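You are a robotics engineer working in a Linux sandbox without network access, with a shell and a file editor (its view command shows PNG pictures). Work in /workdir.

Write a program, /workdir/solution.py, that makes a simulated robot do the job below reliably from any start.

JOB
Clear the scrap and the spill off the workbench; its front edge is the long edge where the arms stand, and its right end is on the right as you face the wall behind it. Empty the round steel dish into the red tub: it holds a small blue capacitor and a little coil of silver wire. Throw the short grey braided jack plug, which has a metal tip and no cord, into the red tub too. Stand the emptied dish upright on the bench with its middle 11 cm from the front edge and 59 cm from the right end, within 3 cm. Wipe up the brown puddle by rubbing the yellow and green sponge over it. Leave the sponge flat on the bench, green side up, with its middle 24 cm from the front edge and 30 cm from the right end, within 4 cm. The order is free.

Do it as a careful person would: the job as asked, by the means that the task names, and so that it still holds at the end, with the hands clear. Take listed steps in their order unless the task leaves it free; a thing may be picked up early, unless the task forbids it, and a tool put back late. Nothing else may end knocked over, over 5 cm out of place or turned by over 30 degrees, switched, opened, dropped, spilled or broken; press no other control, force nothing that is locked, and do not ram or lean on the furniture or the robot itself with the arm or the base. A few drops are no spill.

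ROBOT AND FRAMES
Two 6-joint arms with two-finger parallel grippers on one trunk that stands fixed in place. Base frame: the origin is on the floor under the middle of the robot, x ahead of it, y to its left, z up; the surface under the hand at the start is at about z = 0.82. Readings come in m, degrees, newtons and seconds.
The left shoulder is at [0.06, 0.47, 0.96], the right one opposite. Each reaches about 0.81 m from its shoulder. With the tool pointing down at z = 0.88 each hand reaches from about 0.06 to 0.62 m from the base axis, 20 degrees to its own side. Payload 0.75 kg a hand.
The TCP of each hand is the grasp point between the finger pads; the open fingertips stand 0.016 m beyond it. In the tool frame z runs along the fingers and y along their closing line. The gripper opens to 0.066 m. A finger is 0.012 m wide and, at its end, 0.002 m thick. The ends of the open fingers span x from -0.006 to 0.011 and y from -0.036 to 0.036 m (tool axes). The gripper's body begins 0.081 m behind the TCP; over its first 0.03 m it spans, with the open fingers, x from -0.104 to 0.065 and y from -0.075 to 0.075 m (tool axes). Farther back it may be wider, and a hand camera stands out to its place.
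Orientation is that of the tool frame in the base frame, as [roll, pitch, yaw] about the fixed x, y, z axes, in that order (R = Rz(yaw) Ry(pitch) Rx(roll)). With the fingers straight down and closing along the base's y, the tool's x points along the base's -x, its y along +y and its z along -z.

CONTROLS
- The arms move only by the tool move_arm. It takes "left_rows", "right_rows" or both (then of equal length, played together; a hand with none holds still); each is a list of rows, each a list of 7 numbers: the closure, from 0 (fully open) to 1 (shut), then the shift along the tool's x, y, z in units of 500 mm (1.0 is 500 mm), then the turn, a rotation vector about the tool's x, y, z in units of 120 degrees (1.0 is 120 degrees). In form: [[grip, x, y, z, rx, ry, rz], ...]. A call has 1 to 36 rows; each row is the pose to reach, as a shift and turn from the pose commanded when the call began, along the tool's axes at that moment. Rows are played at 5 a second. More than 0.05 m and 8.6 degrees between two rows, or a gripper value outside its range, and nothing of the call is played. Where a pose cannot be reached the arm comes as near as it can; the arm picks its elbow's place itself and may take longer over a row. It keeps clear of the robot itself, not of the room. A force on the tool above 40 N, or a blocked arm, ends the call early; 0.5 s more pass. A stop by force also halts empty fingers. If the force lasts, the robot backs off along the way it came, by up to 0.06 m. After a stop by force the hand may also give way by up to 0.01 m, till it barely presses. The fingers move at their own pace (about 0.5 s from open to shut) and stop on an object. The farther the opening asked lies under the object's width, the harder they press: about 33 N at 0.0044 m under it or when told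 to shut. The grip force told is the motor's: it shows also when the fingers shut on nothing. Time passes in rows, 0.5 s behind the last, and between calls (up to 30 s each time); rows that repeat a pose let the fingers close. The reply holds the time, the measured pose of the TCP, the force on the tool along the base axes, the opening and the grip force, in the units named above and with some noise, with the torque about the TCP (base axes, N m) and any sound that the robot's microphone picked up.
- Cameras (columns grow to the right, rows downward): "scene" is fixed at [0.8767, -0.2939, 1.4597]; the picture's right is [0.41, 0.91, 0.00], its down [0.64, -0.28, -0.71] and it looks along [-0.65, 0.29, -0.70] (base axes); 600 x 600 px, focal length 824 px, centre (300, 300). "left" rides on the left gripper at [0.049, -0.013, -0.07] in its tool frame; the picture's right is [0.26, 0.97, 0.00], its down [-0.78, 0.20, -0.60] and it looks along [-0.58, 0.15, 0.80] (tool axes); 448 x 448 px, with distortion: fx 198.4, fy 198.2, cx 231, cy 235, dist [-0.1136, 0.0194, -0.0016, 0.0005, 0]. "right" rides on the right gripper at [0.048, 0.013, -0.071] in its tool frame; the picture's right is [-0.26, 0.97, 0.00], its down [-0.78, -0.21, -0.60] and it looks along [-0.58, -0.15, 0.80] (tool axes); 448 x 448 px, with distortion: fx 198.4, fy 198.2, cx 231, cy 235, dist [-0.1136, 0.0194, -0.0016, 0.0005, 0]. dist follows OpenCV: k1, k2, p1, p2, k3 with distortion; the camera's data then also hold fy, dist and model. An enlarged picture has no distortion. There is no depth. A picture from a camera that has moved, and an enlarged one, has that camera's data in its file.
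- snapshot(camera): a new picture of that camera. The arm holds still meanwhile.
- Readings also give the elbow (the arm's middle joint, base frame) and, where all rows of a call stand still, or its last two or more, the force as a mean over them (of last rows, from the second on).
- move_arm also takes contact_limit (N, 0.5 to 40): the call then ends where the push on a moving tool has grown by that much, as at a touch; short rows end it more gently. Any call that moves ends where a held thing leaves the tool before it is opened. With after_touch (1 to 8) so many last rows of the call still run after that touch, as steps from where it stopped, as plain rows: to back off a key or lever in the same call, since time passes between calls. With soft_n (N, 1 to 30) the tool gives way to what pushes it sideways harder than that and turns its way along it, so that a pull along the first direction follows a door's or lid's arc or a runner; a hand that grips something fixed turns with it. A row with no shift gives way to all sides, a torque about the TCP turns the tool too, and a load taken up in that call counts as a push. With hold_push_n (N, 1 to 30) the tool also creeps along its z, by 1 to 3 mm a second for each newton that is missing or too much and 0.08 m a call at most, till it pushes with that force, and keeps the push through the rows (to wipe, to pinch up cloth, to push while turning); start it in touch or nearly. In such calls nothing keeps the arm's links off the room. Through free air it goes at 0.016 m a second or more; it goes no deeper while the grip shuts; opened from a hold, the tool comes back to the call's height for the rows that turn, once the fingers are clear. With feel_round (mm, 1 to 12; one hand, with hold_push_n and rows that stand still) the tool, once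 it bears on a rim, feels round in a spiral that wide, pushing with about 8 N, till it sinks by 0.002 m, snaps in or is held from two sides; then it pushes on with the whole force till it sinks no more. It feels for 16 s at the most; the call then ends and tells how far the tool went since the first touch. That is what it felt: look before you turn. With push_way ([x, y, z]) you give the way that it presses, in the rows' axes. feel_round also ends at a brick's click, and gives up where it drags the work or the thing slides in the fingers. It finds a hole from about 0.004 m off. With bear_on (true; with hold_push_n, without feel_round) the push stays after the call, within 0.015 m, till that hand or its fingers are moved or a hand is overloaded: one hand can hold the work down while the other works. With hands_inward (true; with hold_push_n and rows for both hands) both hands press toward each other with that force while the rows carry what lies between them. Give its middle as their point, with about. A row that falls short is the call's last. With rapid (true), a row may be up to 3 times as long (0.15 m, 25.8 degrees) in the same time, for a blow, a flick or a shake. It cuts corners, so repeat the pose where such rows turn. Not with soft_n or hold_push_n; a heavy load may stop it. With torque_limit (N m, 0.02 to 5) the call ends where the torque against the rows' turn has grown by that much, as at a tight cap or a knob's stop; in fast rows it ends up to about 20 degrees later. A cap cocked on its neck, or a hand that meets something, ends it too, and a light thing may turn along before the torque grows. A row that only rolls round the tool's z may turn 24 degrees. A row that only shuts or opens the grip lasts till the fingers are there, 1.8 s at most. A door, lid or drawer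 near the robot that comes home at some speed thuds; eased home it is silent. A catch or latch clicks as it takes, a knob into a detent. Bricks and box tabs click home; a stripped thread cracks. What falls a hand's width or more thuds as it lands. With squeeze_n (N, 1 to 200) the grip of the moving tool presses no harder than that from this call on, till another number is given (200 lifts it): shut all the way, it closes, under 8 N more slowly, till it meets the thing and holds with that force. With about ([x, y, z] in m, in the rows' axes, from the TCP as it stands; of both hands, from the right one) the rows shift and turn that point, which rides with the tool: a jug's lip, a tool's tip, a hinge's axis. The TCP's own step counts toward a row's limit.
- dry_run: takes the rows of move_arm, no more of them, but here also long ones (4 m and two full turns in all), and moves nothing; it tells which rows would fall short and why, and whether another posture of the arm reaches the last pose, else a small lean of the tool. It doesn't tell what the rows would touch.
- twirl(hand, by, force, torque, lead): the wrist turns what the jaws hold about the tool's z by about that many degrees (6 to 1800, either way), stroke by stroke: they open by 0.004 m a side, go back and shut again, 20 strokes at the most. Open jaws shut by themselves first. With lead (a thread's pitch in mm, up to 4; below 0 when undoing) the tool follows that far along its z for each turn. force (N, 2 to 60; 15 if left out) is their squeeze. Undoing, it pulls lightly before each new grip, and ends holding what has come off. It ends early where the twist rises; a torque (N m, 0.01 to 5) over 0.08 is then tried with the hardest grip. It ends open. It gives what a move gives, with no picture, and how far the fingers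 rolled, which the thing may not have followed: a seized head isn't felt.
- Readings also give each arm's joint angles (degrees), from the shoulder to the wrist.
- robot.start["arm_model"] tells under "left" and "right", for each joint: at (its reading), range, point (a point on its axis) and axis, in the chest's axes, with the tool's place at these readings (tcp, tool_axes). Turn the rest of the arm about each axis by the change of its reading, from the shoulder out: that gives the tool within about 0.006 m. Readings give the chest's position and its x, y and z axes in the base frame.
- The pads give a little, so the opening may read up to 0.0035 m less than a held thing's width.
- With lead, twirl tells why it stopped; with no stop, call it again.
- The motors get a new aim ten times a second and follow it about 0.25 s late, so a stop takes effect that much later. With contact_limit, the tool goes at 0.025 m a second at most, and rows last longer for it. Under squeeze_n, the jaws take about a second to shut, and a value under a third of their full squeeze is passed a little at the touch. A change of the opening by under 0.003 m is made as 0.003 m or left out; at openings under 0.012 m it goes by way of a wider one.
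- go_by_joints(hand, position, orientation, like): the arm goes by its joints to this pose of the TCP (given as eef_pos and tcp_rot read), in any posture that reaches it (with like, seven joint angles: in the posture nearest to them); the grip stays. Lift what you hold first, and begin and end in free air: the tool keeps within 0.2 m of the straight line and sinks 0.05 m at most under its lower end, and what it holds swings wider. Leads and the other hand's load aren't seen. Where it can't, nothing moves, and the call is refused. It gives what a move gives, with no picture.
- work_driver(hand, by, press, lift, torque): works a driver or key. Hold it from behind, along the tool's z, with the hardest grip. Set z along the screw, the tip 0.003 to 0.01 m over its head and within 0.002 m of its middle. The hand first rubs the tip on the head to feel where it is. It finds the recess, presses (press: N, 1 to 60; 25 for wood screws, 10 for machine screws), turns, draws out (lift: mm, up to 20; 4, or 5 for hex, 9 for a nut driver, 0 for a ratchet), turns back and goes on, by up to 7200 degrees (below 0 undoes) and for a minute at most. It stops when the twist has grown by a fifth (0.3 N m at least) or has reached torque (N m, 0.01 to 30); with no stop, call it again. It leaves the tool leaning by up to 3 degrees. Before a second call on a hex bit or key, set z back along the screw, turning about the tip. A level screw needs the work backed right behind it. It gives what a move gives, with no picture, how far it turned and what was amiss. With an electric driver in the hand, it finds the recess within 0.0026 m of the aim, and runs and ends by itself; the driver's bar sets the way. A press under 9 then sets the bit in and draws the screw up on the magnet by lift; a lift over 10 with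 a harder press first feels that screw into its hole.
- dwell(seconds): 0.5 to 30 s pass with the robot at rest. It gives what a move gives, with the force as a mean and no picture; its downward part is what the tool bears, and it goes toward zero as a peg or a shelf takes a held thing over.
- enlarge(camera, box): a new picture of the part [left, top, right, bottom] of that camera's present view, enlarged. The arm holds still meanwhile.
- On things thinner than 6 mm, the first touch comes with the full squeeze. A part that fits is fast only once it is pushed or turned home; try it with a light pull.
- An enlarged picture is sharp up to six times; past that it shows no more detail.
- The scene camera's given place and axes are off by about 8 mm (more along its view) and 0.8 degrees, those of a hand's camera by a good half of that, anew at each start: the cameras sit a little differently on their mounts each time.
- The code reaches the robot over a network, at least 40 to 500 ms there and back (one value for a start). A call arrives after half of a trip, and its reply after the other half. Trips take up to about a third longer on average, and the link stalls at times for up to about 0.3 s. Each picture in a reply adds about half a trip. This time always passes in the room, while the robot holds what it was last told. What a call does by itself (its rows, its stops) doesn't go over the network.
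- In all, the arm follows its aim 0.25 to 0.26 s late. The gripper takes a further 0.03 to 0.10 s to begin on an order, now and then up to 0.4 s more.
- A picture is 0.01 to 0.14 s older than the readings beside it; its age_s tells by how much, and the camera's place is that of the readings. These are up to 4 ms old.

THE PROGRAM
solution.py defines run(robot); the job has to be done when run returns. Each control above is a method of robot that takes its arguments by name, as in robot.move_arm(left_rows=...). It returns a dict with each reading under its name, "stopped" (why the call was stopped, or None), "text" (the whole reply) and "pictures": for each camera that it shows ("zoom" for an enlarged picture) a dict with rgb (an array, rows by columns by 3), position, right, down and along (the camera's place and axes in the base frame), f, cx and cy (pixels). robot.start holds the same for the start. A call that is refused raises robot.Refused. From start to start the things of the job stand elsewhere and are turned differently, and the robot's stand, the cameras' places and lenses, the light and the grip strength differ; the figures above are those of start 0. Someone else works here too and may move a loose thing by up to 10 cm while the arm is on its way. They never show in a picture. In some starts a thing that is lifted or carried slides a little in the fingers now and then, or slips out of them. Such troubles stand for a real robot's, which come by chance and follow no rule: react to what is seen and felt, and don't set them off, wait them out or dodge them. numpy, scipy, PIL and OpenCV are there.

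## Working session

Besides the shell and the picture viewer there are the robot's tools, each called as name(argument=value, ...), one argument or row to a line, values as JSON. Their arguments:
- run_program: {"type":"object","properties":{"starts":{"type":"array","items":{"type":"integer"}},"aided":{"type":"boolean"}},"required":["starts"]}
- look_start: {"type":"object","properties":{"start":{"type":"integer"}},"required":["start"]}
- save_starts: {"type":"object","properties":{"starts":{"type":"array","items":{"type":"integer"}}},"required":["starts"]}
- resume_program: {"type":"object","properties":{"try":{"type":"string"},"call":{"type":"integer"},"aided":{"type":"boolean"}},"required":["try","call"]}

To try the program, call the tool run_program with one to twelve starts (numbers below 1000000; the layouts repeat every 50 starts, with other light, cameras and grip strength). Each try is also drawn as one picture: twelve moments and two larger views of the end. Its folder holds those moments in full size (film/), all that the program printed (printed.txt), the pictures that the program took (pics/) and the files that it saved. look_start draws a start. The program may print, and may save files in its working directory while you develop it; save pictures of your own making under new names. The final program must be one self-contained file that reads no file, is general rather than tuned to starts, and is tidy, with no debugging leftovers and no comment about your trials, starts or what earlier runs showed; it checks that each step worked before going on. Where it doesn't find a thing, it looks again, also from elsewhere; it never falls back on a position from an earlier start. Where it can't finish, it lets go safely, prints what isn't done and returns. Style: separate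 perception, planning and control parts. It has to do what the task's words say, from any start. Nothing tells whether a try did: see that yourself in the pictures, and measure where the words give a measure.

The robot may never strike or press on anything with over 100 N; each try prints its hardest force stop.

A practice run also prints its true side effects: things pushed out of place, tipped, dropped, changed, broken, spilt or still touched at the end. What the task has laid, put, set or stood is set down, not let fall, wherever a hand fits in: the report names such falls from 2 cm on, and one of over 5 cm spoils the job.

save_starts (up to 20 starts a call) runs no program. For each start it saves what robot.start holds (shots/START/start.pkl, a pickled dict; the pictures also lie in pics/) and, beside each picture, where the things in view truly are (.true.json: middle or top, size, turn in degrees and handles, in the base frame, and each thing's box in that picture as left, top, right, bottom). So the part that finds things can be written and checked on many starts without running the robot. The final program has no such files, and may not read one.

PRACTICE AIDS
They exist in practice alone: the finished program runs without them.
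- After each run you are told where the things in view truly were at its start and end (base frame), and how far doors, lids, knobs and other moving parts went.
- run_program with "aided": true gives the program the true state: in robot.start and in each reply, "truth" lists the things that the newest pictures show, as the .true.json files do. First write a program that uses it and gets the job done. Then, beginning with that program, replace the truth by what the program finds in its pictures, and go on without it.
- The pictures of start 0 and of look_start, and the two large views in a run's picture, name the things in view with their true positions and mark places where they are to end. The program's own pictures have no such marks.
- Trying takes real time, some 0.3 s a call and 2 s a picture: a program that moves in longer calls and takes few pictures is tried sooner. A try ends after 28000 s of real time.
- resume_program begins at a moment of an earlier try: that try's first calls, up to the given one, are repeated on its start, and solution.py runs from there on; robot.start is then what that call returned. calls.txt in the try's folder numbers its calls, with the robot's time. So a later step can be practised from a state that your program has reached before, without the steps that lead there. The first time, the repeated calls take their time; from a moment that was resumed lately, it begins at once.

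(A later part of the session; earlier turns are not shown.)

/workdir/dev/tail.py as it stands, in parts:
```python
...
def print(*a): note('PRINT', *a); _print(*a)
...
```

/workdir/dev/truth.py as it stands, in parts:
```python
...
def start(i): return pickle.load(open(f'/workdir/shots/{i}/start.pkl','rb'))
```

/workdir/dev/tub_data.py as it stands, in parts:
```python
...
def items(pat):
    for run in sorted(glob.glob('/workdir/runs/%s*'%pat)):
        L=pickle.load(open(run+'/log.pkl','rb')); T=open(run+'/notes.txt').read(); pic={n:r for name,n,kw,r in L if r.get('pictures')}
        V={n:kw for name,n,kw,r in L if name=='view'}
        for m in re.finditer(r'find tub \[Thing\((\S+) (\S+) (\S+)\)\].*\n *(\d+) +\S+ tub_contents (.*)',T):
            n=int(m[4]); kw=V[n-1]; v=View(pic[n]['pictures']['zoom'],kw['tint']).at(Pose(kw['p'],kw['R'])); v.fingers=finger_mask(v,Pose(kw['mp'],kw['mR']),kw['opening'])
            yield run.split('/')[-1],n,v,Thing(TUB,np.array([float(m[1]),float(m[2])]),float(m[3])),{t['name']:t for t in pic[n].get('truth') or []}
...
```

View /workdir/dev/m1.png

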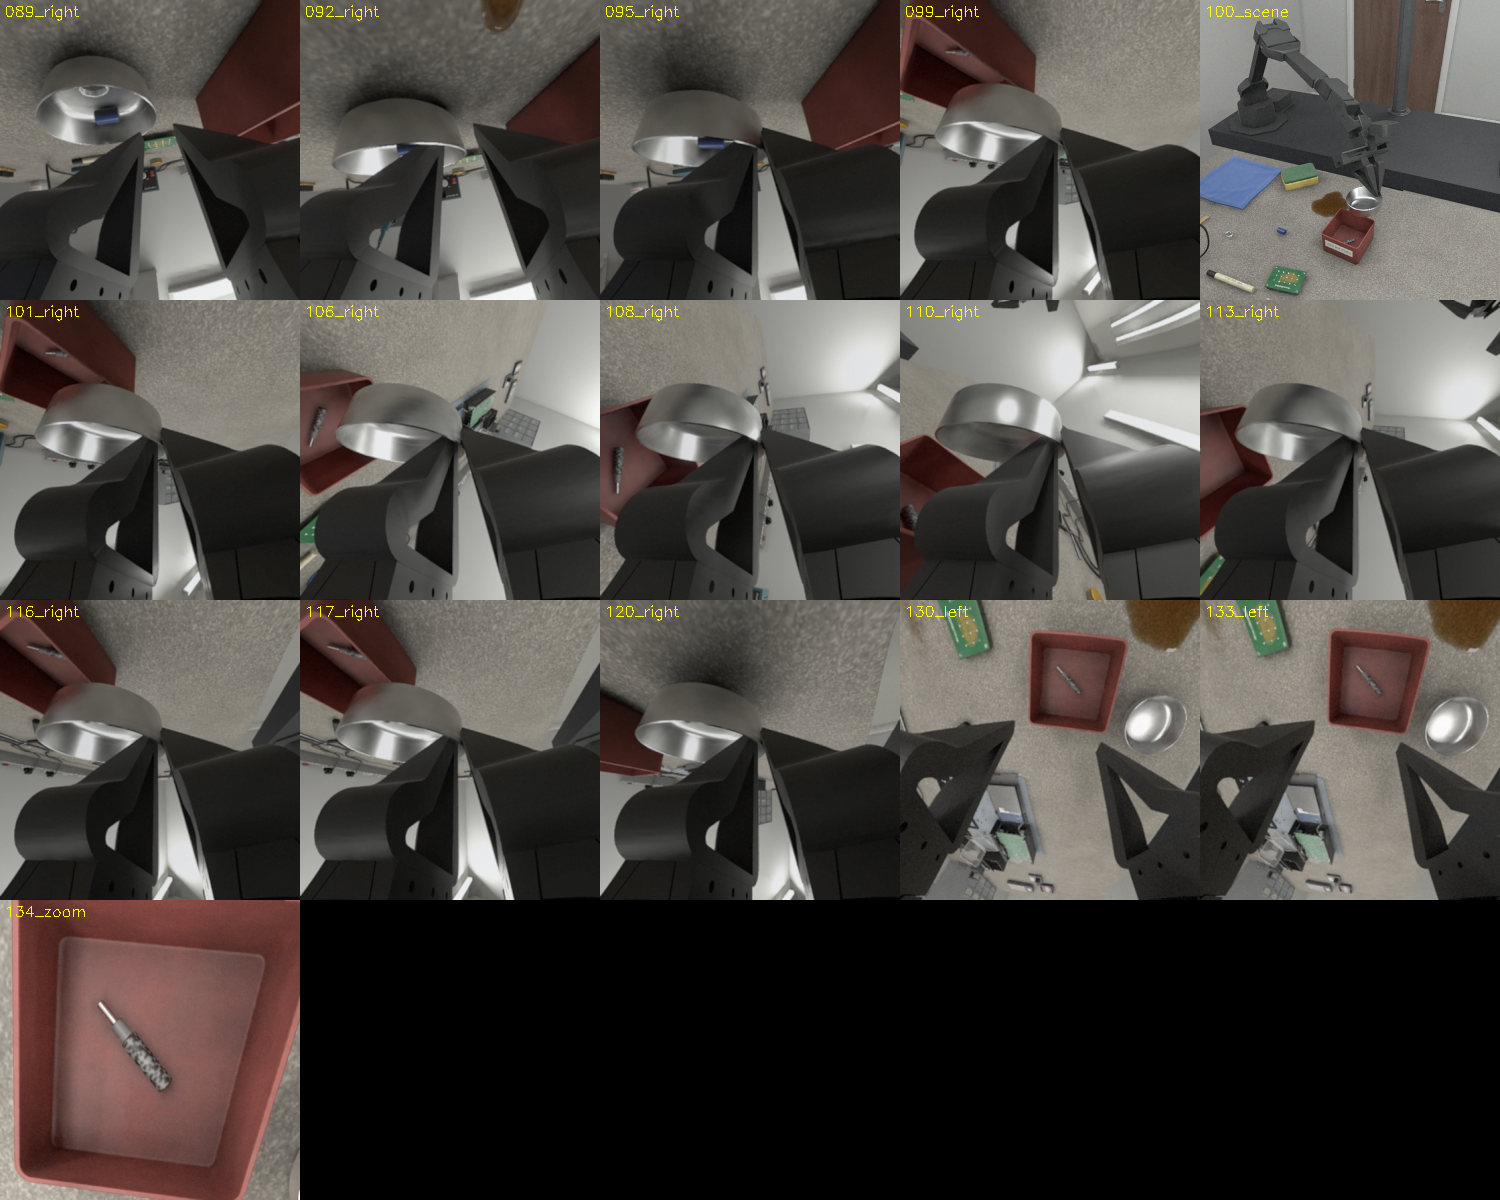

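```bash
cd /workdir; sed -n 66,88p runs/043_start1338/calls.txt | cut -c1-200; echo; sed -n 70,95p runs/043_start1330/calls.txt; cat dev/rec.py dev/build.sh; cat runs/043_start1338/pics/095_right.json | head -60
```

```text
66 168.7 s enlarge
67 177.4 s move_arm
68 180.6 s move_arm
69 180.9 s snapshot
70 184.0 s move_arm
71 184.3 s snapshot
72 188.0 s move_arm
73 188.3 s snapshot
74 191.2 s move_arm
75 193.4 s move_arm
76 193.6 s snapshot
77 200.7 s move_arm
78 203.6 s move_arm
79 203.8 s snapshot
80 205.6 s snapshot
81 206.4 s snapshot
82 209.7 s move_arm
83 214.9 s move_arm
84 217.2 s move_arm
85 217.4 s snapshot
86 222.2 s move_arm
87 222.5 s snapshot
88 227.6 s move_arm

70 155.6 s move_arm
71 157.0 s move_arm
72 162.1 s move_arm
73 166.3 s move_arm
74 166.3 s snapshot
75 167.1 s enlarge
76 174.5 s move_arm
77 176.2 s move_arm
78 176.3 s snapshot
79 179.4 s move_arm
80 179.4 s snapshot
81 182.9 s move_arm
82 182.9 s snapshot
83 185.4 s move_arm
84 187.4 s move_arm
85 187.4 s snapshot
86 193.5 s move_arm
87 193.6 s snapshot
88 194.6 s snapshot
89 195.0 s snapshot
90 198.4 s move_arm
91 203.3 s move_arm
92 204.8 s move_arm
93 204.8 s snapshot
94 209.1 s move_arm
95 209.1 s snapshot


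# ================================================================ dev recorder
import pickle, traceback
LOG = []
class _Rec:
    def __init__(s, robot): s._r = robot; s.start = robot.start; s.Refused = robot.Refused; s.n = 0; s.truth = {}; s.t = 0; s._note(robot.start); LOG.append(('start', 0, {}, robot.start))
    def _note(s, r):
        for t in r.get('truth') or []: s.truth[t['name']] = t
        s.t = r.get('time_s', s.t)
    def __getattr__(s, name):
        def call(**kw):
            r = getattr(s._r, name)(**kw); s.n += 1; s._note(r)
            LOG.append((name, s.n, kw, {k: v for k, v in r.items() if k != 'text'}))
            if r.get('stopped'): note('STOP', r['stopped'])
            if 'sound' in r['text'] or 'heard' in r['text']: note('SOUND', [l for l in r['text'].split('\n') if 'sound' in l or 'heard' in l])
            return r
        return call
REC = None
NOTES = []
def fmt(x):
    if isinstance(x, Thing): return 'Thing(%.4f %.4f %.1f)' % (*x.xy, x.yaw)
    if isinstance(x, Pose): return 'Pose(%s yaw %.1f tilt %.1f)' % (np.round(x.p, 4), bearing(x.R[:, 1]) - 90, np.degrees(np.arccos(np.clip(-x.R[2, 2], -1, 1))))
    if isinstance(x, np.ndarray): return np.array2string(x, precision=4, suppress_small=True)
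    if isinstance(x, float): return '%.4g' % x
    if isinstance(x, (list, tuple)) and len(x) < 6: return '[' + ', '.join(map(fmt, x)) + ']'
    return str(x)
def note(*a): NOTES.append('%3d %5.1f ' % (REC.n, REC.t) + ' '.join(map(fmt, a)))
def recorded(body):
    def run(robot):
        global REC
        REC = _Rec(robot)
        try: body(REC)
        except BaseException: note(traceback.format_exc()); print(traceback.format_exc()[-150:])
        pickle.dump(LOG, open('log.pkl', 'wb')); open('notes.txt', 'w').write('\n'.join(NOTES) + '\n')
    return run
_look = Cameras.look
def look(self, hand):
    v = _look(self, hand)
    LOG.append(('view', REC.n, dict(hand=hand.name, p=v.pose.p, R=v.pose.R, tint=v.tint, mp=hand.arm.camera.p, mR=hand.arm.camera.R, opening=hand.opening), {}))
    note('  look', hand.name, len(v.ties[0]) if hasattr(v, 'ties') else 'NOT LOCATED', hand.pose, np.round(hand.arm.offset * 1000, 1), np.round(turn_between(np.eye(3), hand.arm.twist), 1))
    return v
Cameras.look = look
_scene = Cameras.scene
def scene(self):
    v = _scene(self); LOG.append(('view', REC.n, dict(hand='scene', p=v.pose.p, R=v.pose.R, tint=v.tint), {})); return v
Cameras.scene = scene
_follow = Hand.follow
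def follow(self, path, *a, **k):
    _follow(self, path, *a, **k)
    note('    moved', self.name, path[-1], 'err', np.round((self.pose.p - path[-1].p) * 1000, 1), np.round(turn_between(path[-1].R, self.pose.R), 1), 'F', self.readings[self.name + '_force'], 'w', self.opening)
Hand.follow = follow
cd /workdir; if [ "$1" = final ]; then cat src/*.py > solution.py; else cat src/*.py dev/rec.py dev/tail.py $1 > solution.py; fi; python -B -c "import solution"; rm -rf __pycache__
{"position": [0.3924, -0.0494, 0.889], "right": [0.0014, 0.9867, 0.1629], "down": [0.185, -0.1603, 0.9696], "along": [0.9827, 0.0287, -0.1828], "f": 198.4, "cx": 231.0, "cy": 235.0, "fy": 198.2, "dist": [-0.1136, 0.0194, -0.0016, 0.0005, 0], "model": "radial", "age_s": 0.114}
```

```bash
cd /workdir
cat > solution.py <<'E'
def run(robot):
    print(robot.start["text"][:900])
    for cam in ("scene", "right", "left"):
        r = robot.snapshot(camera=cam)
        if cam == "scene":
            for t in r.get("truth") or []:
                if any(k in t["name"] for k in ("dish", "capac", "coil", "tub")):
                    print({k: v for k, v in t.items() if k != "box"})
E
```

```text
(no output)
```

resume_program(
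  try="043_start1338",
  call=77,
  aided=true,
)

```text
start 1338: the program ran to its end; ended at 202 s after 3 calls; force stops 0; side effects: dish is still touched; sponge was laid on the spill, not wiped over it; picture: runs/044_start1338/film.png
truly, at the start (base frame, m): blue capacitor middle [0.497, -0.074, 0.83], turned -90.0 degrees; red battery recycling tub middle [0.464, 0.052, 0.847], turned 83.0 degrees; tinned wire coil middle [0.465, -0.08, 0.827], turned -90.0 degrees; braided jack plug middle [0.36, 0.289, 0.824], turned -106.0 degrees; steel dish middle [0.48, -0.08, 0.834], turned -90.0 degrees; workbench front strip top [0.365, 0.4, 0.82], turned -90.0 degrees; sponge middle [0.301, -0.163, 0.836]; microfibre cloth middle [0.368, -0.332, 0.823], its own corners [[0.275, -0.235, 0.823], [0.269, -0.42, 0.823], [0.455, -0.427, 0.823], [0.461, -0.241, 0.823]], 100% lying open; bench cleaner bottle trigger middle [0.55, -0.389, 1.0], turned to -0.0 degrees (shut 0.0, open 20.0); green filter board middle [0.6, -0.03, 0.826], turned -82.0 degrees; flux pen middle [0.642, -0.134, 0.826], turned 0.0 degrees; flux pen's cap middle [0.642, -0.181, 0.826], turned 0.0 degrees; bench cleaner bottle middle [0.55, -0.42, 0.932], turned -90.0 degrees; flux brush middle [0.581, -0.32, 0.828], turned -10.0 degrees; soldering iron middle [0.736, -0.2, 0.9], turned 0.0 degrees
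truly, at the end (base frame, m): blue capacitor middle [0.49, -0.102, 0.826], turned -94.0 degrees; red battery recycling tub middle [0.464, 0.052, 0.847], turned 83.0 degrees; tinned wire coil middle [0.541, -0.22, 0.823], turned -93.0 degrees; braided jack plug middle [0.469, 0.045, 0.826], turned -47.0 degrees; steel dish middle [0.44, 0.02, 0.917], turned -58.0 degrees; workbench front strip top [0.365, 0.4, 0.82], turned -90.0 degrees; sponge middle [0.301, -0.163, 0.836]; green filter board middle [0.6, -0.03, 0.826], turned -82.0 degrees; small hex driver middle [0.693, 0.128, 0.826], turned -154.0 degrees; flux pen middle [0.642, -0.134, 0.826], turned 0.0 degrees; precision screwdriver middle [0.685, 0.184, 0.825], turned -131.0 degrees; back cover middle [0.61, 0.284, 0.824], turned -89.0 degrees; battery pack middle [0.606, 0.292, 0.829], turned -89.0 degrees; flux pen's cap middle [0.642, -0.181, 0.826], turned 0.0 degrees; solder reel middle [0.728, -0.117, 0.834], turned -90.0 degrees; adapter's barrel plug middle [0.767, 0.154, 0.825], turned 67.0 degrees
truly, parts that move: bench cleaner bottle trigger turns from 0 (shut) to 20 (open) degrees: -0 at the start, -0 to -0 on the way, -0 at the end
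time_s: 200.7
left_eef_pos: [0.2737, 0.4174, 1.1017]
left_tcp_rot: [-177.7, -1.5, 167.8]
left_force: [0.9, -0.7, 0.3]
left_ft_torque: [-0.03, -0.02, -0.02]
left_width: 0.066
left_gripper_force: 0.1
left_joint angles: [11.7, -24.8, 0.0, 106.4, 2.3, 99.9, -0.1]
left_elbow: [-0.01, 0.485, 1.2571]
right_eef_pos: [0.4175, 0.0418, 0.9314]
right_tcp_rot: [-170.7, 40.9, -131.9]
right_force: [-10.3, -19.2, -0.6]
right_ft_torque: [-0.11, 0.0, -0.04]
right_width: 0.003
right_gripper_force: 30.9
right_joint angles: [60.5, 34.2, 0.0, 74.2, -29.7, 36.9, 34.4]
right_elbow: [0.1671, -0.28, 1.175]
right joints allow a turn about the tool's z of: [140.0, -210.0]
chest position: [0.0, 0.0, 0.9602]
chest axes: [[1.0, 0.0, 0.0], [0.0, 1.0, 0.0], [0.0, 0.0, 1.0]]
heard: thud, thud
{'name': 'blue capacitor', 'centre': [0.49, -0.102, 0.826], 'size': [0.032, 0.013, 0.012], 'yaw': -94.0, 'tilt': 108, 'foot_top_z': [0.818, 0.834]}
{'name': 'red battery recycling tub', 'centre': [0.464, 0.052, 0.847], 'size': [0.09, 0.09, 0.055], 'yaw': 83.0, 'tilt': 0, 'foot_top_z': [0.82, 0.875]}
{'name': 'tinned wire coil', 'centre': [0.541, -0.22, 0.823], 'size': [0.02, 0.014, 0.006], 'yaw': -93.0, 'tilt': 0, 'foot_top_z': [0.82, 0.826]}
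{'name': 'steel dish', 'centre': [0.44, 0.019, 0.917], 'size': [0.08, 0.078, 0.029], 'yaw': -58.0, 'tilt': 6, 'foot_top_z': [0.897, 0.937]}
```

```bash
cd /workdir; cat dev/tail.py; sh dev/build.sh
```

```text
NAMES = dict(tub='red battery recycling tub', dish='steel dish', sponge='sponge', plug='braided jack plug', capacitor='blue capacitor', coil='tinned wire coil')
def _wrap(name, show):
    f = globals()[name]
    def g(*a, **k):
        r = f(*a, **k); note(name, *show(r)); return r
    globals()[name] = g
_gr = lambda r: (r.hand, r.cost, r.stages[-1])
_wrap('plan_pinch', _gr); _wrap('plan_dish_grasp', _gr); _wrap('plan_straddle', _gr)
_wrap('plan_drop', lambda r: (r[0], r[1][1]))
_wrap('plan_wipe', lambda r: (r[0], r[1] and r[1][0], r[1] and len(r[1])))
_wrap('plan_sponge_rest', lambda r: r)
_wrap('plan_view', lambda r: r)
_wrap('route', lambda r: (r[0], max(p.p[2] for p in r[1])))
_wrap('find_edges', lambda r: (None,) if r is None else (r.corner, bearing(r.inward)))
_wrap('find_stains', lambda r: (len(r[0]), float(r[1])))
_wrap('tub_contents', lambda r: (r,))
def _tr(n):
    t = REC.truth.get(NAMES[n]); return None if t is None else (t['centre'], t.get('yaw'), t.get('tilt'))
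for _n, _f in list(FINDERS.items()):
    def _g(*a, _n=_n, _f=_f):
        r = _f(*a); note('find', _n, r or 'NONE', 'true', _tr(_n)); return r
    FINDERS[_n] = _g
_fh = find_sag
def find_sag(view, tool, grip, last):
    r = _fh(view, tool, grip, last)
    if r is last: note('held NONE', _tr('dish'))
    else: d = tool @ sagged(grip, r).inverse(); note('held', d @ np.array([0, 0, 0.0145]), np.degrees(np.arccos(d.R[2, 2])), 'true', _tr('dish'))
    return r
_so = Hand.set_opening
def so(self, *a, **k):
    _so(self, *a, **k); note('grip', self.name, a, self.opening, self.readings[self.name + '_gripper_force'])
Hand.set_opening = so
_at = Job.attempt
def attempt(self, step):
    step.__name__ != 'review' and note('#### STEP', step.__name__); return _at(self, step)
Job.attempt = attempt
_print = print
def print(*a): note('PRINT', *a); _print(*a)
run = recorded(run)
```

run_program(
  starts=[1330,1338],
  aided=true,
)

```text
start 1330: the program ran to its end; ended at 367 s after 167 calls; force stops 0; side effects: none; picture: runs/045_start1330/film.png
truly, at the start (base frame, m): blue capacitor middle [0.547, -0.074, 0.83], turned -90.0 degrees; red battery recycling tub middle [0.517, 0.228, 0.847], turned 164.0 degrees; tinned wire coil middle [0.515, -0.08, 0.827], turned -90.0 degrees; braided jack plug middle [0.431, 0.3, 0.824], turned 113.0 degrees; steel dish middle [0.53, -0.08, 0.834], turned -90.0 degrees; sponge middle [0.35, -0.171, 0.836]; bench cleaner bottle middle [0.6, -0.42, 0.932], turned -90.0 degrees; bench cleaner bottle trigger middle [0.6, -0.389, 1.0], turned to -0.0 degrees (shut 0.0, open 20.0)
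truly, at the end (base frame, m): blue capacitor middle [0.501, 0.237, 0.828], turned 162.0 degrees; red battery recycling tub middle [0.517, 0.228, 0.847], turned 164.0 degrees; tinned wire coil middle [0.552, 0.244, 0.829], turned -121.0 degrees; braided jack plug middle [0.515, 0.221, 0.826], turned 155.0 degrees; steel dish middle [0.402, 0.098, 0.834], turned -42.0 degrees; workbench front strip top [0.415, 0.4, 0.82], turned -90.0 degrees; sponge middle [0.53, -0.191, 0.836]; microfibre cloth middle [0.418, -0.332, 0.823], its own corners [[0.325, -0.234, 0.823], [0.319, -0.42, 0.823], [0.505, -0.427, 0.823], [0.511, -0.241, 0.823]], 100% lying open; bench cleaner bottle trigger middle [0.6, -0.389, 1.0], turned to -0.0 degrees (shut 0.0, open 20.0); bench cleaner bottle middle [0.6, -0.42, 0.932], turned -90.0 degrees
truly, parts that move: bench cleaner bottle trigger turns from 0 (shut) to 20 (open) degrees: -0 at the start, -0 to -0 on the way, -0 at the end
Done.

start 1338: the program ran to its end; ended at 420 s after 161 calls; force stops 0; side effects: none; picture: runs/045_start1338/film.png
truly, at the start (base frame, m): blue capacitor middle [0.497, -0.074, 0.83], turned -90.0 degrees; red battery recycling tub middle [0.464, 0.052, 0.847], turned 83.0 degrees; tinned wire coil middle [0.465, -0.08, 0.827], turned -90.0 degrees; braided jack plug middle [0.36, 0.289, 0.824], turned -106.0 degrees; steel dish middle [0.48, -0.08, 0.834], turned -90.0 degrees; workbench front strip top [0.365, 0.4, 0.82], turned -90.0 degrees; sponge middle [0.301, -0.163, 0.836]; microfibre cloth middle [0.368, -0.332, 0.823], its own corners [[0.275, -0.235, 0.823], [0.269, -0.42, 0.823], [0.455, -0.427, 0.823], [0.461, -0.241, 0.823]], 100% lying open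; bench cleaner bottle trigger middle [0.55, -0.389, 1.0], turned to -0.0 degrees (shut 0.0, open 20.0); green filter board middle [0.6, -0.03, 0.826], turned -82.0 degrees; flux pen middle [0.642, -0.134, 0.826], turned 0.0 degrees; flux pen's cap middle [0.642, -0.181, 0.826], turned 0.0 degrees; bench cleaner bottle middle [0.55, -0.42, 0.932], turned -90.0 degrees; flux brush middle [0.581, -0.32, 0.828], turned -10.0 degrees; soldering iron middle [0.736, -0.2, 0.9], turned 0.0 degrees
truly, at the end (base frame, m): blue capacitor middle [0.496, 0.049, 0.828], turned 122.0 degrees; red battery recycling tub middle [0.464, 0.052, 0.847], turned 83.0 degrees; tinned wire coil middle [0.496, 0.032, 0.828], turned 96.0 degrees; braided jack plug middle [0.477, 0.051, 0.826], turned -32.0 degrees; steel dish middle [0.347, 0.099, 0.834], turned -42.0 degrees; workbench front strip top [0.365, 0.4, 0.82], turned -90.0 degrees; sponge middle [0.482, -0.191, 0.836]; bench cleaner bottle trigger middle [0.55, -0.389, 1.0], turned to -0.0 degrees (shut 0.0, open 20.0); microfibre cloth middle [0.368, -0.332, 0.823], its own corners [[0.275, -0.235, 0.823], [0.269, -0.42, 0.823], [0.455, -0.427, 0.823], [0.461, -0.241, 0.823]], 100% lying open; bench cleaner bottle middle [0.55, -0.42, 0.932], turned -90.0 degrees; open radio middle [0.61, 0.456, 0.845], turned -90.0 degrees; flux brush middle [0.581, -0.32, 0.828], turned -10.0 degrees; battery pack middle [0.606, 0.292, 0.829], turned -89.0 degrees
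truly, parts that move: bench cleaner bottle trigger turns from 0 (shut) to 20 (open) degrees: -0 at the start, -0 to -0 on the way, -0 at the end
Done.
```

```bash
cd /workdir; for s in 1330 1338; do echo == $s; awk '/STEP empty_dish/{f=1} f{print; n++} n>34{exit}' runs/045_start$s/notes.txt | cut -c1-210; done; grep -l "thud" runs/*/notes.txt | head -40
```

```text
== 1330
 52 108.2 #### STEP empty_dish
 53 108.2 find tub [Thing(0.5189 0.2282 163.9)] true [[0.517, 0.228, 0.847], 164, 0]
 54 108.2 find dish [Thing(0.5316 -0.0798 0.0)] true [[0.53, -0.08, 0.834], -90, 0]
 55 108.2 plan_dish_grasp left 3.361 Pose([-0.0334 -0.0172  0.0262] yaw -60.0 tilt 42.0)
 56 108.2 find dish [Thing(0.5317 -0.0789 0.0)] true [[0.53, -0.08, 0.834], -90, 0]
 57 108.2 plan_dish_grasp right 0.5315 Pose([-0.0207  0.0313  0.0269] yaw 30.0 tilt 32.0)
 57 108.2 route 0.384 1.102
 59 123.9     moved right Pose([ 0.511  -0.0476  0.8969] yaw 30.0 tilt 32.0) err [-0.6 -0.6  7.1] [ 0.1 -0.4 -0. ] F [3, 2.4, 6.3] w 0.0224
 60 123.9   look right 69 Pose([ 0.5148 -0.0522  0.9019] yaw 29.6 tilt 32.3) [ 1.  -3.2 -2.2] [ 1.1  0.5 -2.1]
 60 123.9 find dish [Thing(0.5304 -0.0801 0.0)] true [[0.53, -0.08, 0.834], -90, 0]
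 61 127.2     moved right Pose([ 0.5097 -0.0488  0.8769] yaw 30.0 tilt 32.0) err [ 1.5 -0.  -1.6] [ 0.4 -0.1 -0.1] F [3.4, 2.1, 5.6] w 0.0224
 62 127.9     moved right Pose([ 0.5097 -0.0488  0.8769] yaw 30.0 tilt 32.0) err [ 0.4 -0.2  0.4] [-0.3  0.1 -0.1] F [-6.8, -8.8, -2.5] w 0.0224
 63 127.9   look right 69 Pose([ 0.5104 -0.0492  0.8767] yaw 29.8 tilt 31.7) [ 1.3 -3.4 -2.8] [ 1.1  0.5 -2.2]
 63 127.9 find dish [Thing(0.5304 -0.0803 0.0)] true [[0.53, -0.08, 0.834], -90, 0]
 64 131.4     moved right Pose([ 0.5097 -0.049   0.8469] yaw 30.0 tilt 32.0) err [-1.5  1.7 -2.8] [0.2 0.3 0.2] F [2.5, 3.4, 5.8] w 0.0224
 65 132.1     moved right Pose([ 0.5097 -0.049   0.8469] yaw 30.0 tilt 32.0) err [ 0.3 -3.2 -4.3] [-0.5  0.5 -0.3] F [13.5, 14.6, -4.7] w 0.0224
 66 133.1     moved right Pose([ 0.5097 -0.049   0.8469] yaw 30.0 tilt 32.0) err [-1.2  0.8 -2.4] [-0.3 -0.1  0.1] F [-0.6, -1.5, -8] w 0.0224
 67 133.1   look right 56 Pose([ 0.5085 -0.0481  0.8446] yaw 30.1 tilt 31.9) [ 1.3 -3.4 -2.7] [ 1.   0.5 -2.1]
 68 135.4 grip right [0] 0.0046 20
 69 137.4     moved right Pose([ 0.5092 -0.0468  0.8739] yaw 30.6 tilt 32.4) err [-0.2  1.1 -0.6] [ 0.6  0.3 -0.5] F [0, -0.8, -9.6] w 0.004
 70 137.4   look right 60 Pose([ 0.509  -0.0456  0.8732] yaw 30.2 tilt 32.5) [ 1.3 -3.3 -2.8] [ 1.1  0.5 -2.2]
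 70 137.4 held [ 0.5282 -0.0726  0.8544] 13.33 true [[0.527, -0.072, 0.855], -91, 13]
 70 137.4 route 0.2924 0.8732
 72 146.0     moved right Pose([0.3652 0.0969 0.8634] yaw 89.8 tilt 30.8) err [ 1.2 -0.1  0.4] [0.3 0.1 0. ] F [-12.7, -22.8, -0.6] w 0.004
 73 146.0   look right 57 Pose([0.3691 0.0978 0.8645] yaw 89.9 tilt 30.9) [ 4.  -2.3 -2. ] [ 1.1  1.  -2. ]
 73 146.0 held [0.4053 0.1006 0.8521] 1.322 true [[0.404, 0.1, 0.853], -31, 1]
 74 148.9     moved right Pose([0.3647 0.0969 0.8447] yaw 88.9 tilt 30.6) err [0.5 0.9 1.5] [-0.3 -0.4  0.1] F [3.2, 2.6, 4.8] w 0.004
 75 151.0 grip right [0.022] 0.0218 0
 76 154.2     moved right Pose([0.365  0.0974 0.8909] yaw 89.2 tilt 30.4) err [-0.6 -0.1 -3.5] [-0.   0.3  0.1] F [-0.9, -0.3, -9.2] w 0.0218
 77 155.5     moved right Pose([0.3644 0.0973 0.916 ] yaw 89.3 tilt 30.2) err [-0.4 -0.2  0.3] [ 0.1 -0.1  0.1] F [0.7, 1.5, -8.5] w 0.0218
 77 155.5 route 0.4757 1.1
 79 165.3     moved right Pose([ 0.2774 -0.4119  1.1   ] yaw 15.0 tilt 0.0) err [-1.4  1.   0.8] [-0.2  0.   0. ] F [0.9, 2.4, -8] w 0.0657
 80 165.3 find dish [Thing(0.4023 0.0998 0.0)] true [[0.4, 0.098, 0.834], -32, 0]
 81 165.3 plan_dish_grasp left 0.6341 Pose([-0.0357  0.0115  0.0271] yaw -105.0 tilt 20.0)
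 81 165.3 route 0.384 1.099
== 1338
 64 158.4 #### STEP empty_dish
 65 158.4 find tub [Thing(0.4634 0.0494 83.6)] true [[0.464, 0.052, 0.847], 83, 0]
 66 158.4 find dish [Thing(0.4825 -0.0816 0.0)] true [[0.48, -0.08, 0.834], -90, 0]
 67 158.4 plan_dish_grasp right 1.469 Pose([-0.0114  0.0358  0.0262] yaw 15.0 tilt 42.0)
 67 158.4 route 0.384 1.101
 69 171.7     moved right Pose([ 0.4711 -0.0458  0.8962] yaw 15.0 tilt 42.0) err [1.2 0.3 0.9] [ 0.  -0.1 -0.1] F [-3.4, -5.4, 4.1] w 0.0219
 70 171.7   look right 74 Pose([ 0.4697 -0.0506  0.8895] yaw 14.9 tilt 39.7) [-6.1 -1.8 -3.1] [0.6 1.5 3.8]
 70 171.7 find dish [Thing(0.4806 -0.0817 0.0)] true [[0.48, -0.08, 0.834], -90, 0]
 71 174.7     moved right Pose([ 0.4692 -0.0459  0.8762] yaw 15.0 tilt 42.0) err [1.8 1.9 3.4] [ 0.2 -0.3  0.1] F [4.3, 4.8, 5.6] w 0.0219
 72 175.7     moved right Pose([ 0.4692 -0.0459  0.8762] yaw 15.0 tilt 42.0) err [-0.4 -0.1 -1.4] [ 0.3 -0.1 -0.3] F [3.4, 6.1, 4.8] w 0.0219
 73 175.7   look right 63 Pose([ 0.4684 -0.0466  0.875 ] yaw 14.6 tilt 41.9) [-6.4 -2.3 -2.8] [0.4 1.8 3.7]
 73 175.7 find dish [Thing(0.4810 -0.0820 0.0)] true [[0.48, -0.08, 0.834], -90, 0]
 74 179.6     moved right Pose([ 0.4696 -0.0462  0.8462] yaw 15.0 tilt 42.0) err [ 0.8 -0.9  0.8] [-0.3 -0.1  0.2] F [2.3, 5, 4.9] w 0.0219
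 75 179.6   look right 30 Pose([ 0.4695 -0.0479  0.8468] yaw 15.7 tilt 41.4) [-7.3 -3.1 -3. ] [0.7 2.5 4.3]
 76 182.6 grip right [0] 0.0045 31.1
 77 184.8     moved right Pose([ 0.4703 -0.0485  0.8698] yaw 16.2 tilt 41.5) err [-0.2 -1.  -2.7] [ 0.1  0.1 -0.3] F [-1.9, -2.7, -9.1] w 0.0036
 78 184.8   look right 47 Pose([ 0.4709 -0.049   0.8671] yaw 15.3 tilt 42.1) [-6.5 -2.6 -3. ] [0.4 1.7 3.7]
 78 184.8 held [ 0.4847 -0.0838  0.8505] 8.359 true [[0.48, -0.079, 0.852], -91, 8]
 78 184.8 route 0.4336 0.9271
 80 194.5     moved right Pose([0.3798 0.0842 0.9251] yaw 62.2 tilt 39.7) err [0.5 0.9 0.4] [-0.2  0.   0.2] F [1.8, 1.2, 4] w 0.0033
 81 194.5   look right 53 Pose([0.3834 0.0858 0.9329] yaw 61.8 tilt 42.0) [-3.3 -1.9  4.4] [ 1.7 -0.6  3.4]
 81 194.5 find tub NONE true [[0.464, 0.052, 0.847], 83, 0]
 82 194.5 find tub [Thing(0.4633 0.0494 83.8)] true [[0.464, 0.052, 0.847], 83, 0]
 83 194.5   look right 54 Pose([0.3832 0.0858 0.9328] yaw 61.8 tilt 42.0) [-3.5 -1.9  4.3] [ 1.8 -0.5  3.4]
 83 194.5 held [0.4216 0.0707 0.9195] 4.636 true [[0.416, 0.073, 0.921], -43, 4]
 83 194.5 route 0.4327 0.9328
 84 199.9     moved right Pose([0.3732 0.0681 0.9273] yaw 72.2 tilt 37.4) err [ 0.6 -0.4 -1.2] [-0.3 -0.  -0.1] F [12.3, 22.3, -2.8] w 0.0033
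 86 207.4     moved right Pose([0.4307 0.0907 0.9744] yaw 28.6 tilt 56.4) err [-0.5 -1.  -1.1] [-0.4 -0.4  0.1] F [18.5, 20.7, -1.4] w 0.0033
 87 207.4   look right 60 Pose([0.4387 0.0858 0.9792] yaw 28.7 tilt 57.3) [ 5.  -5.8 10.2] [ 2.5 -3.3 -0.1]
 88 213.3     moved right Pose([0.4554 0.0594 0.971 ] yaw 2.6 tilt 79.6) err [-0.2  1.5  0.9] [ 0.2 -0.1 -0.2] F [3.6, 4.3, 4.3] w 0.0033
 89 213.3   look right 47 Pose([0.4603 0.0579 0.9675] yaw 1.0 tilt 78.9) [10.1 -8.8  5.8] [ 1.5 -3.6 -3.1]
 90 219.2     moved right Pose([0.4873 0.0189 0.9662] yaw -130.3 tilt 111.9) err [ 0.6  0.3 -0.9] [-0.3  0.4  0. ] F [-11, -8.8, 6.3] w 0.0033
 91 219.2   look right 33 Pose([0.4894 0.0171 0.9627] yaw -130.5 tilt 110.6) [ 11.5 -10.9   3.3] [ 0.4 -2.9 -5.8]
 92 224.2     moved right Pose([0.4468 0.0703 0.9867] yaw 19.8 tilt 71.6) err [-1.3 -0.6  0.5] [ 0.3 -0.1  0.1] F [-3.1, -2.9, -7.6] w 0.0033
 93 224.2   look right 54 Pose([0.4426 0.0734 0.9924] yaw 29.0 tilt 74.1) [ 8.6 -7.2  8.6] [ 2.7 -3.5 -2.4]
runs/011_start0/notes.txt
runs/012_start7/notes.txt
runs/013_start14/notes.txt
runs/014_start22/notes.txt
runs/016_start26/notes.txt
runs/019_start63/notes.txt
runs/024_start112/notes.txt
runs/024_start169/notes.txt
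runs/031_start205/notes.txt
runs/031_start215/notes.txt
runs/031_start274/notes.txt
runs/037_start209/notes.txt
```

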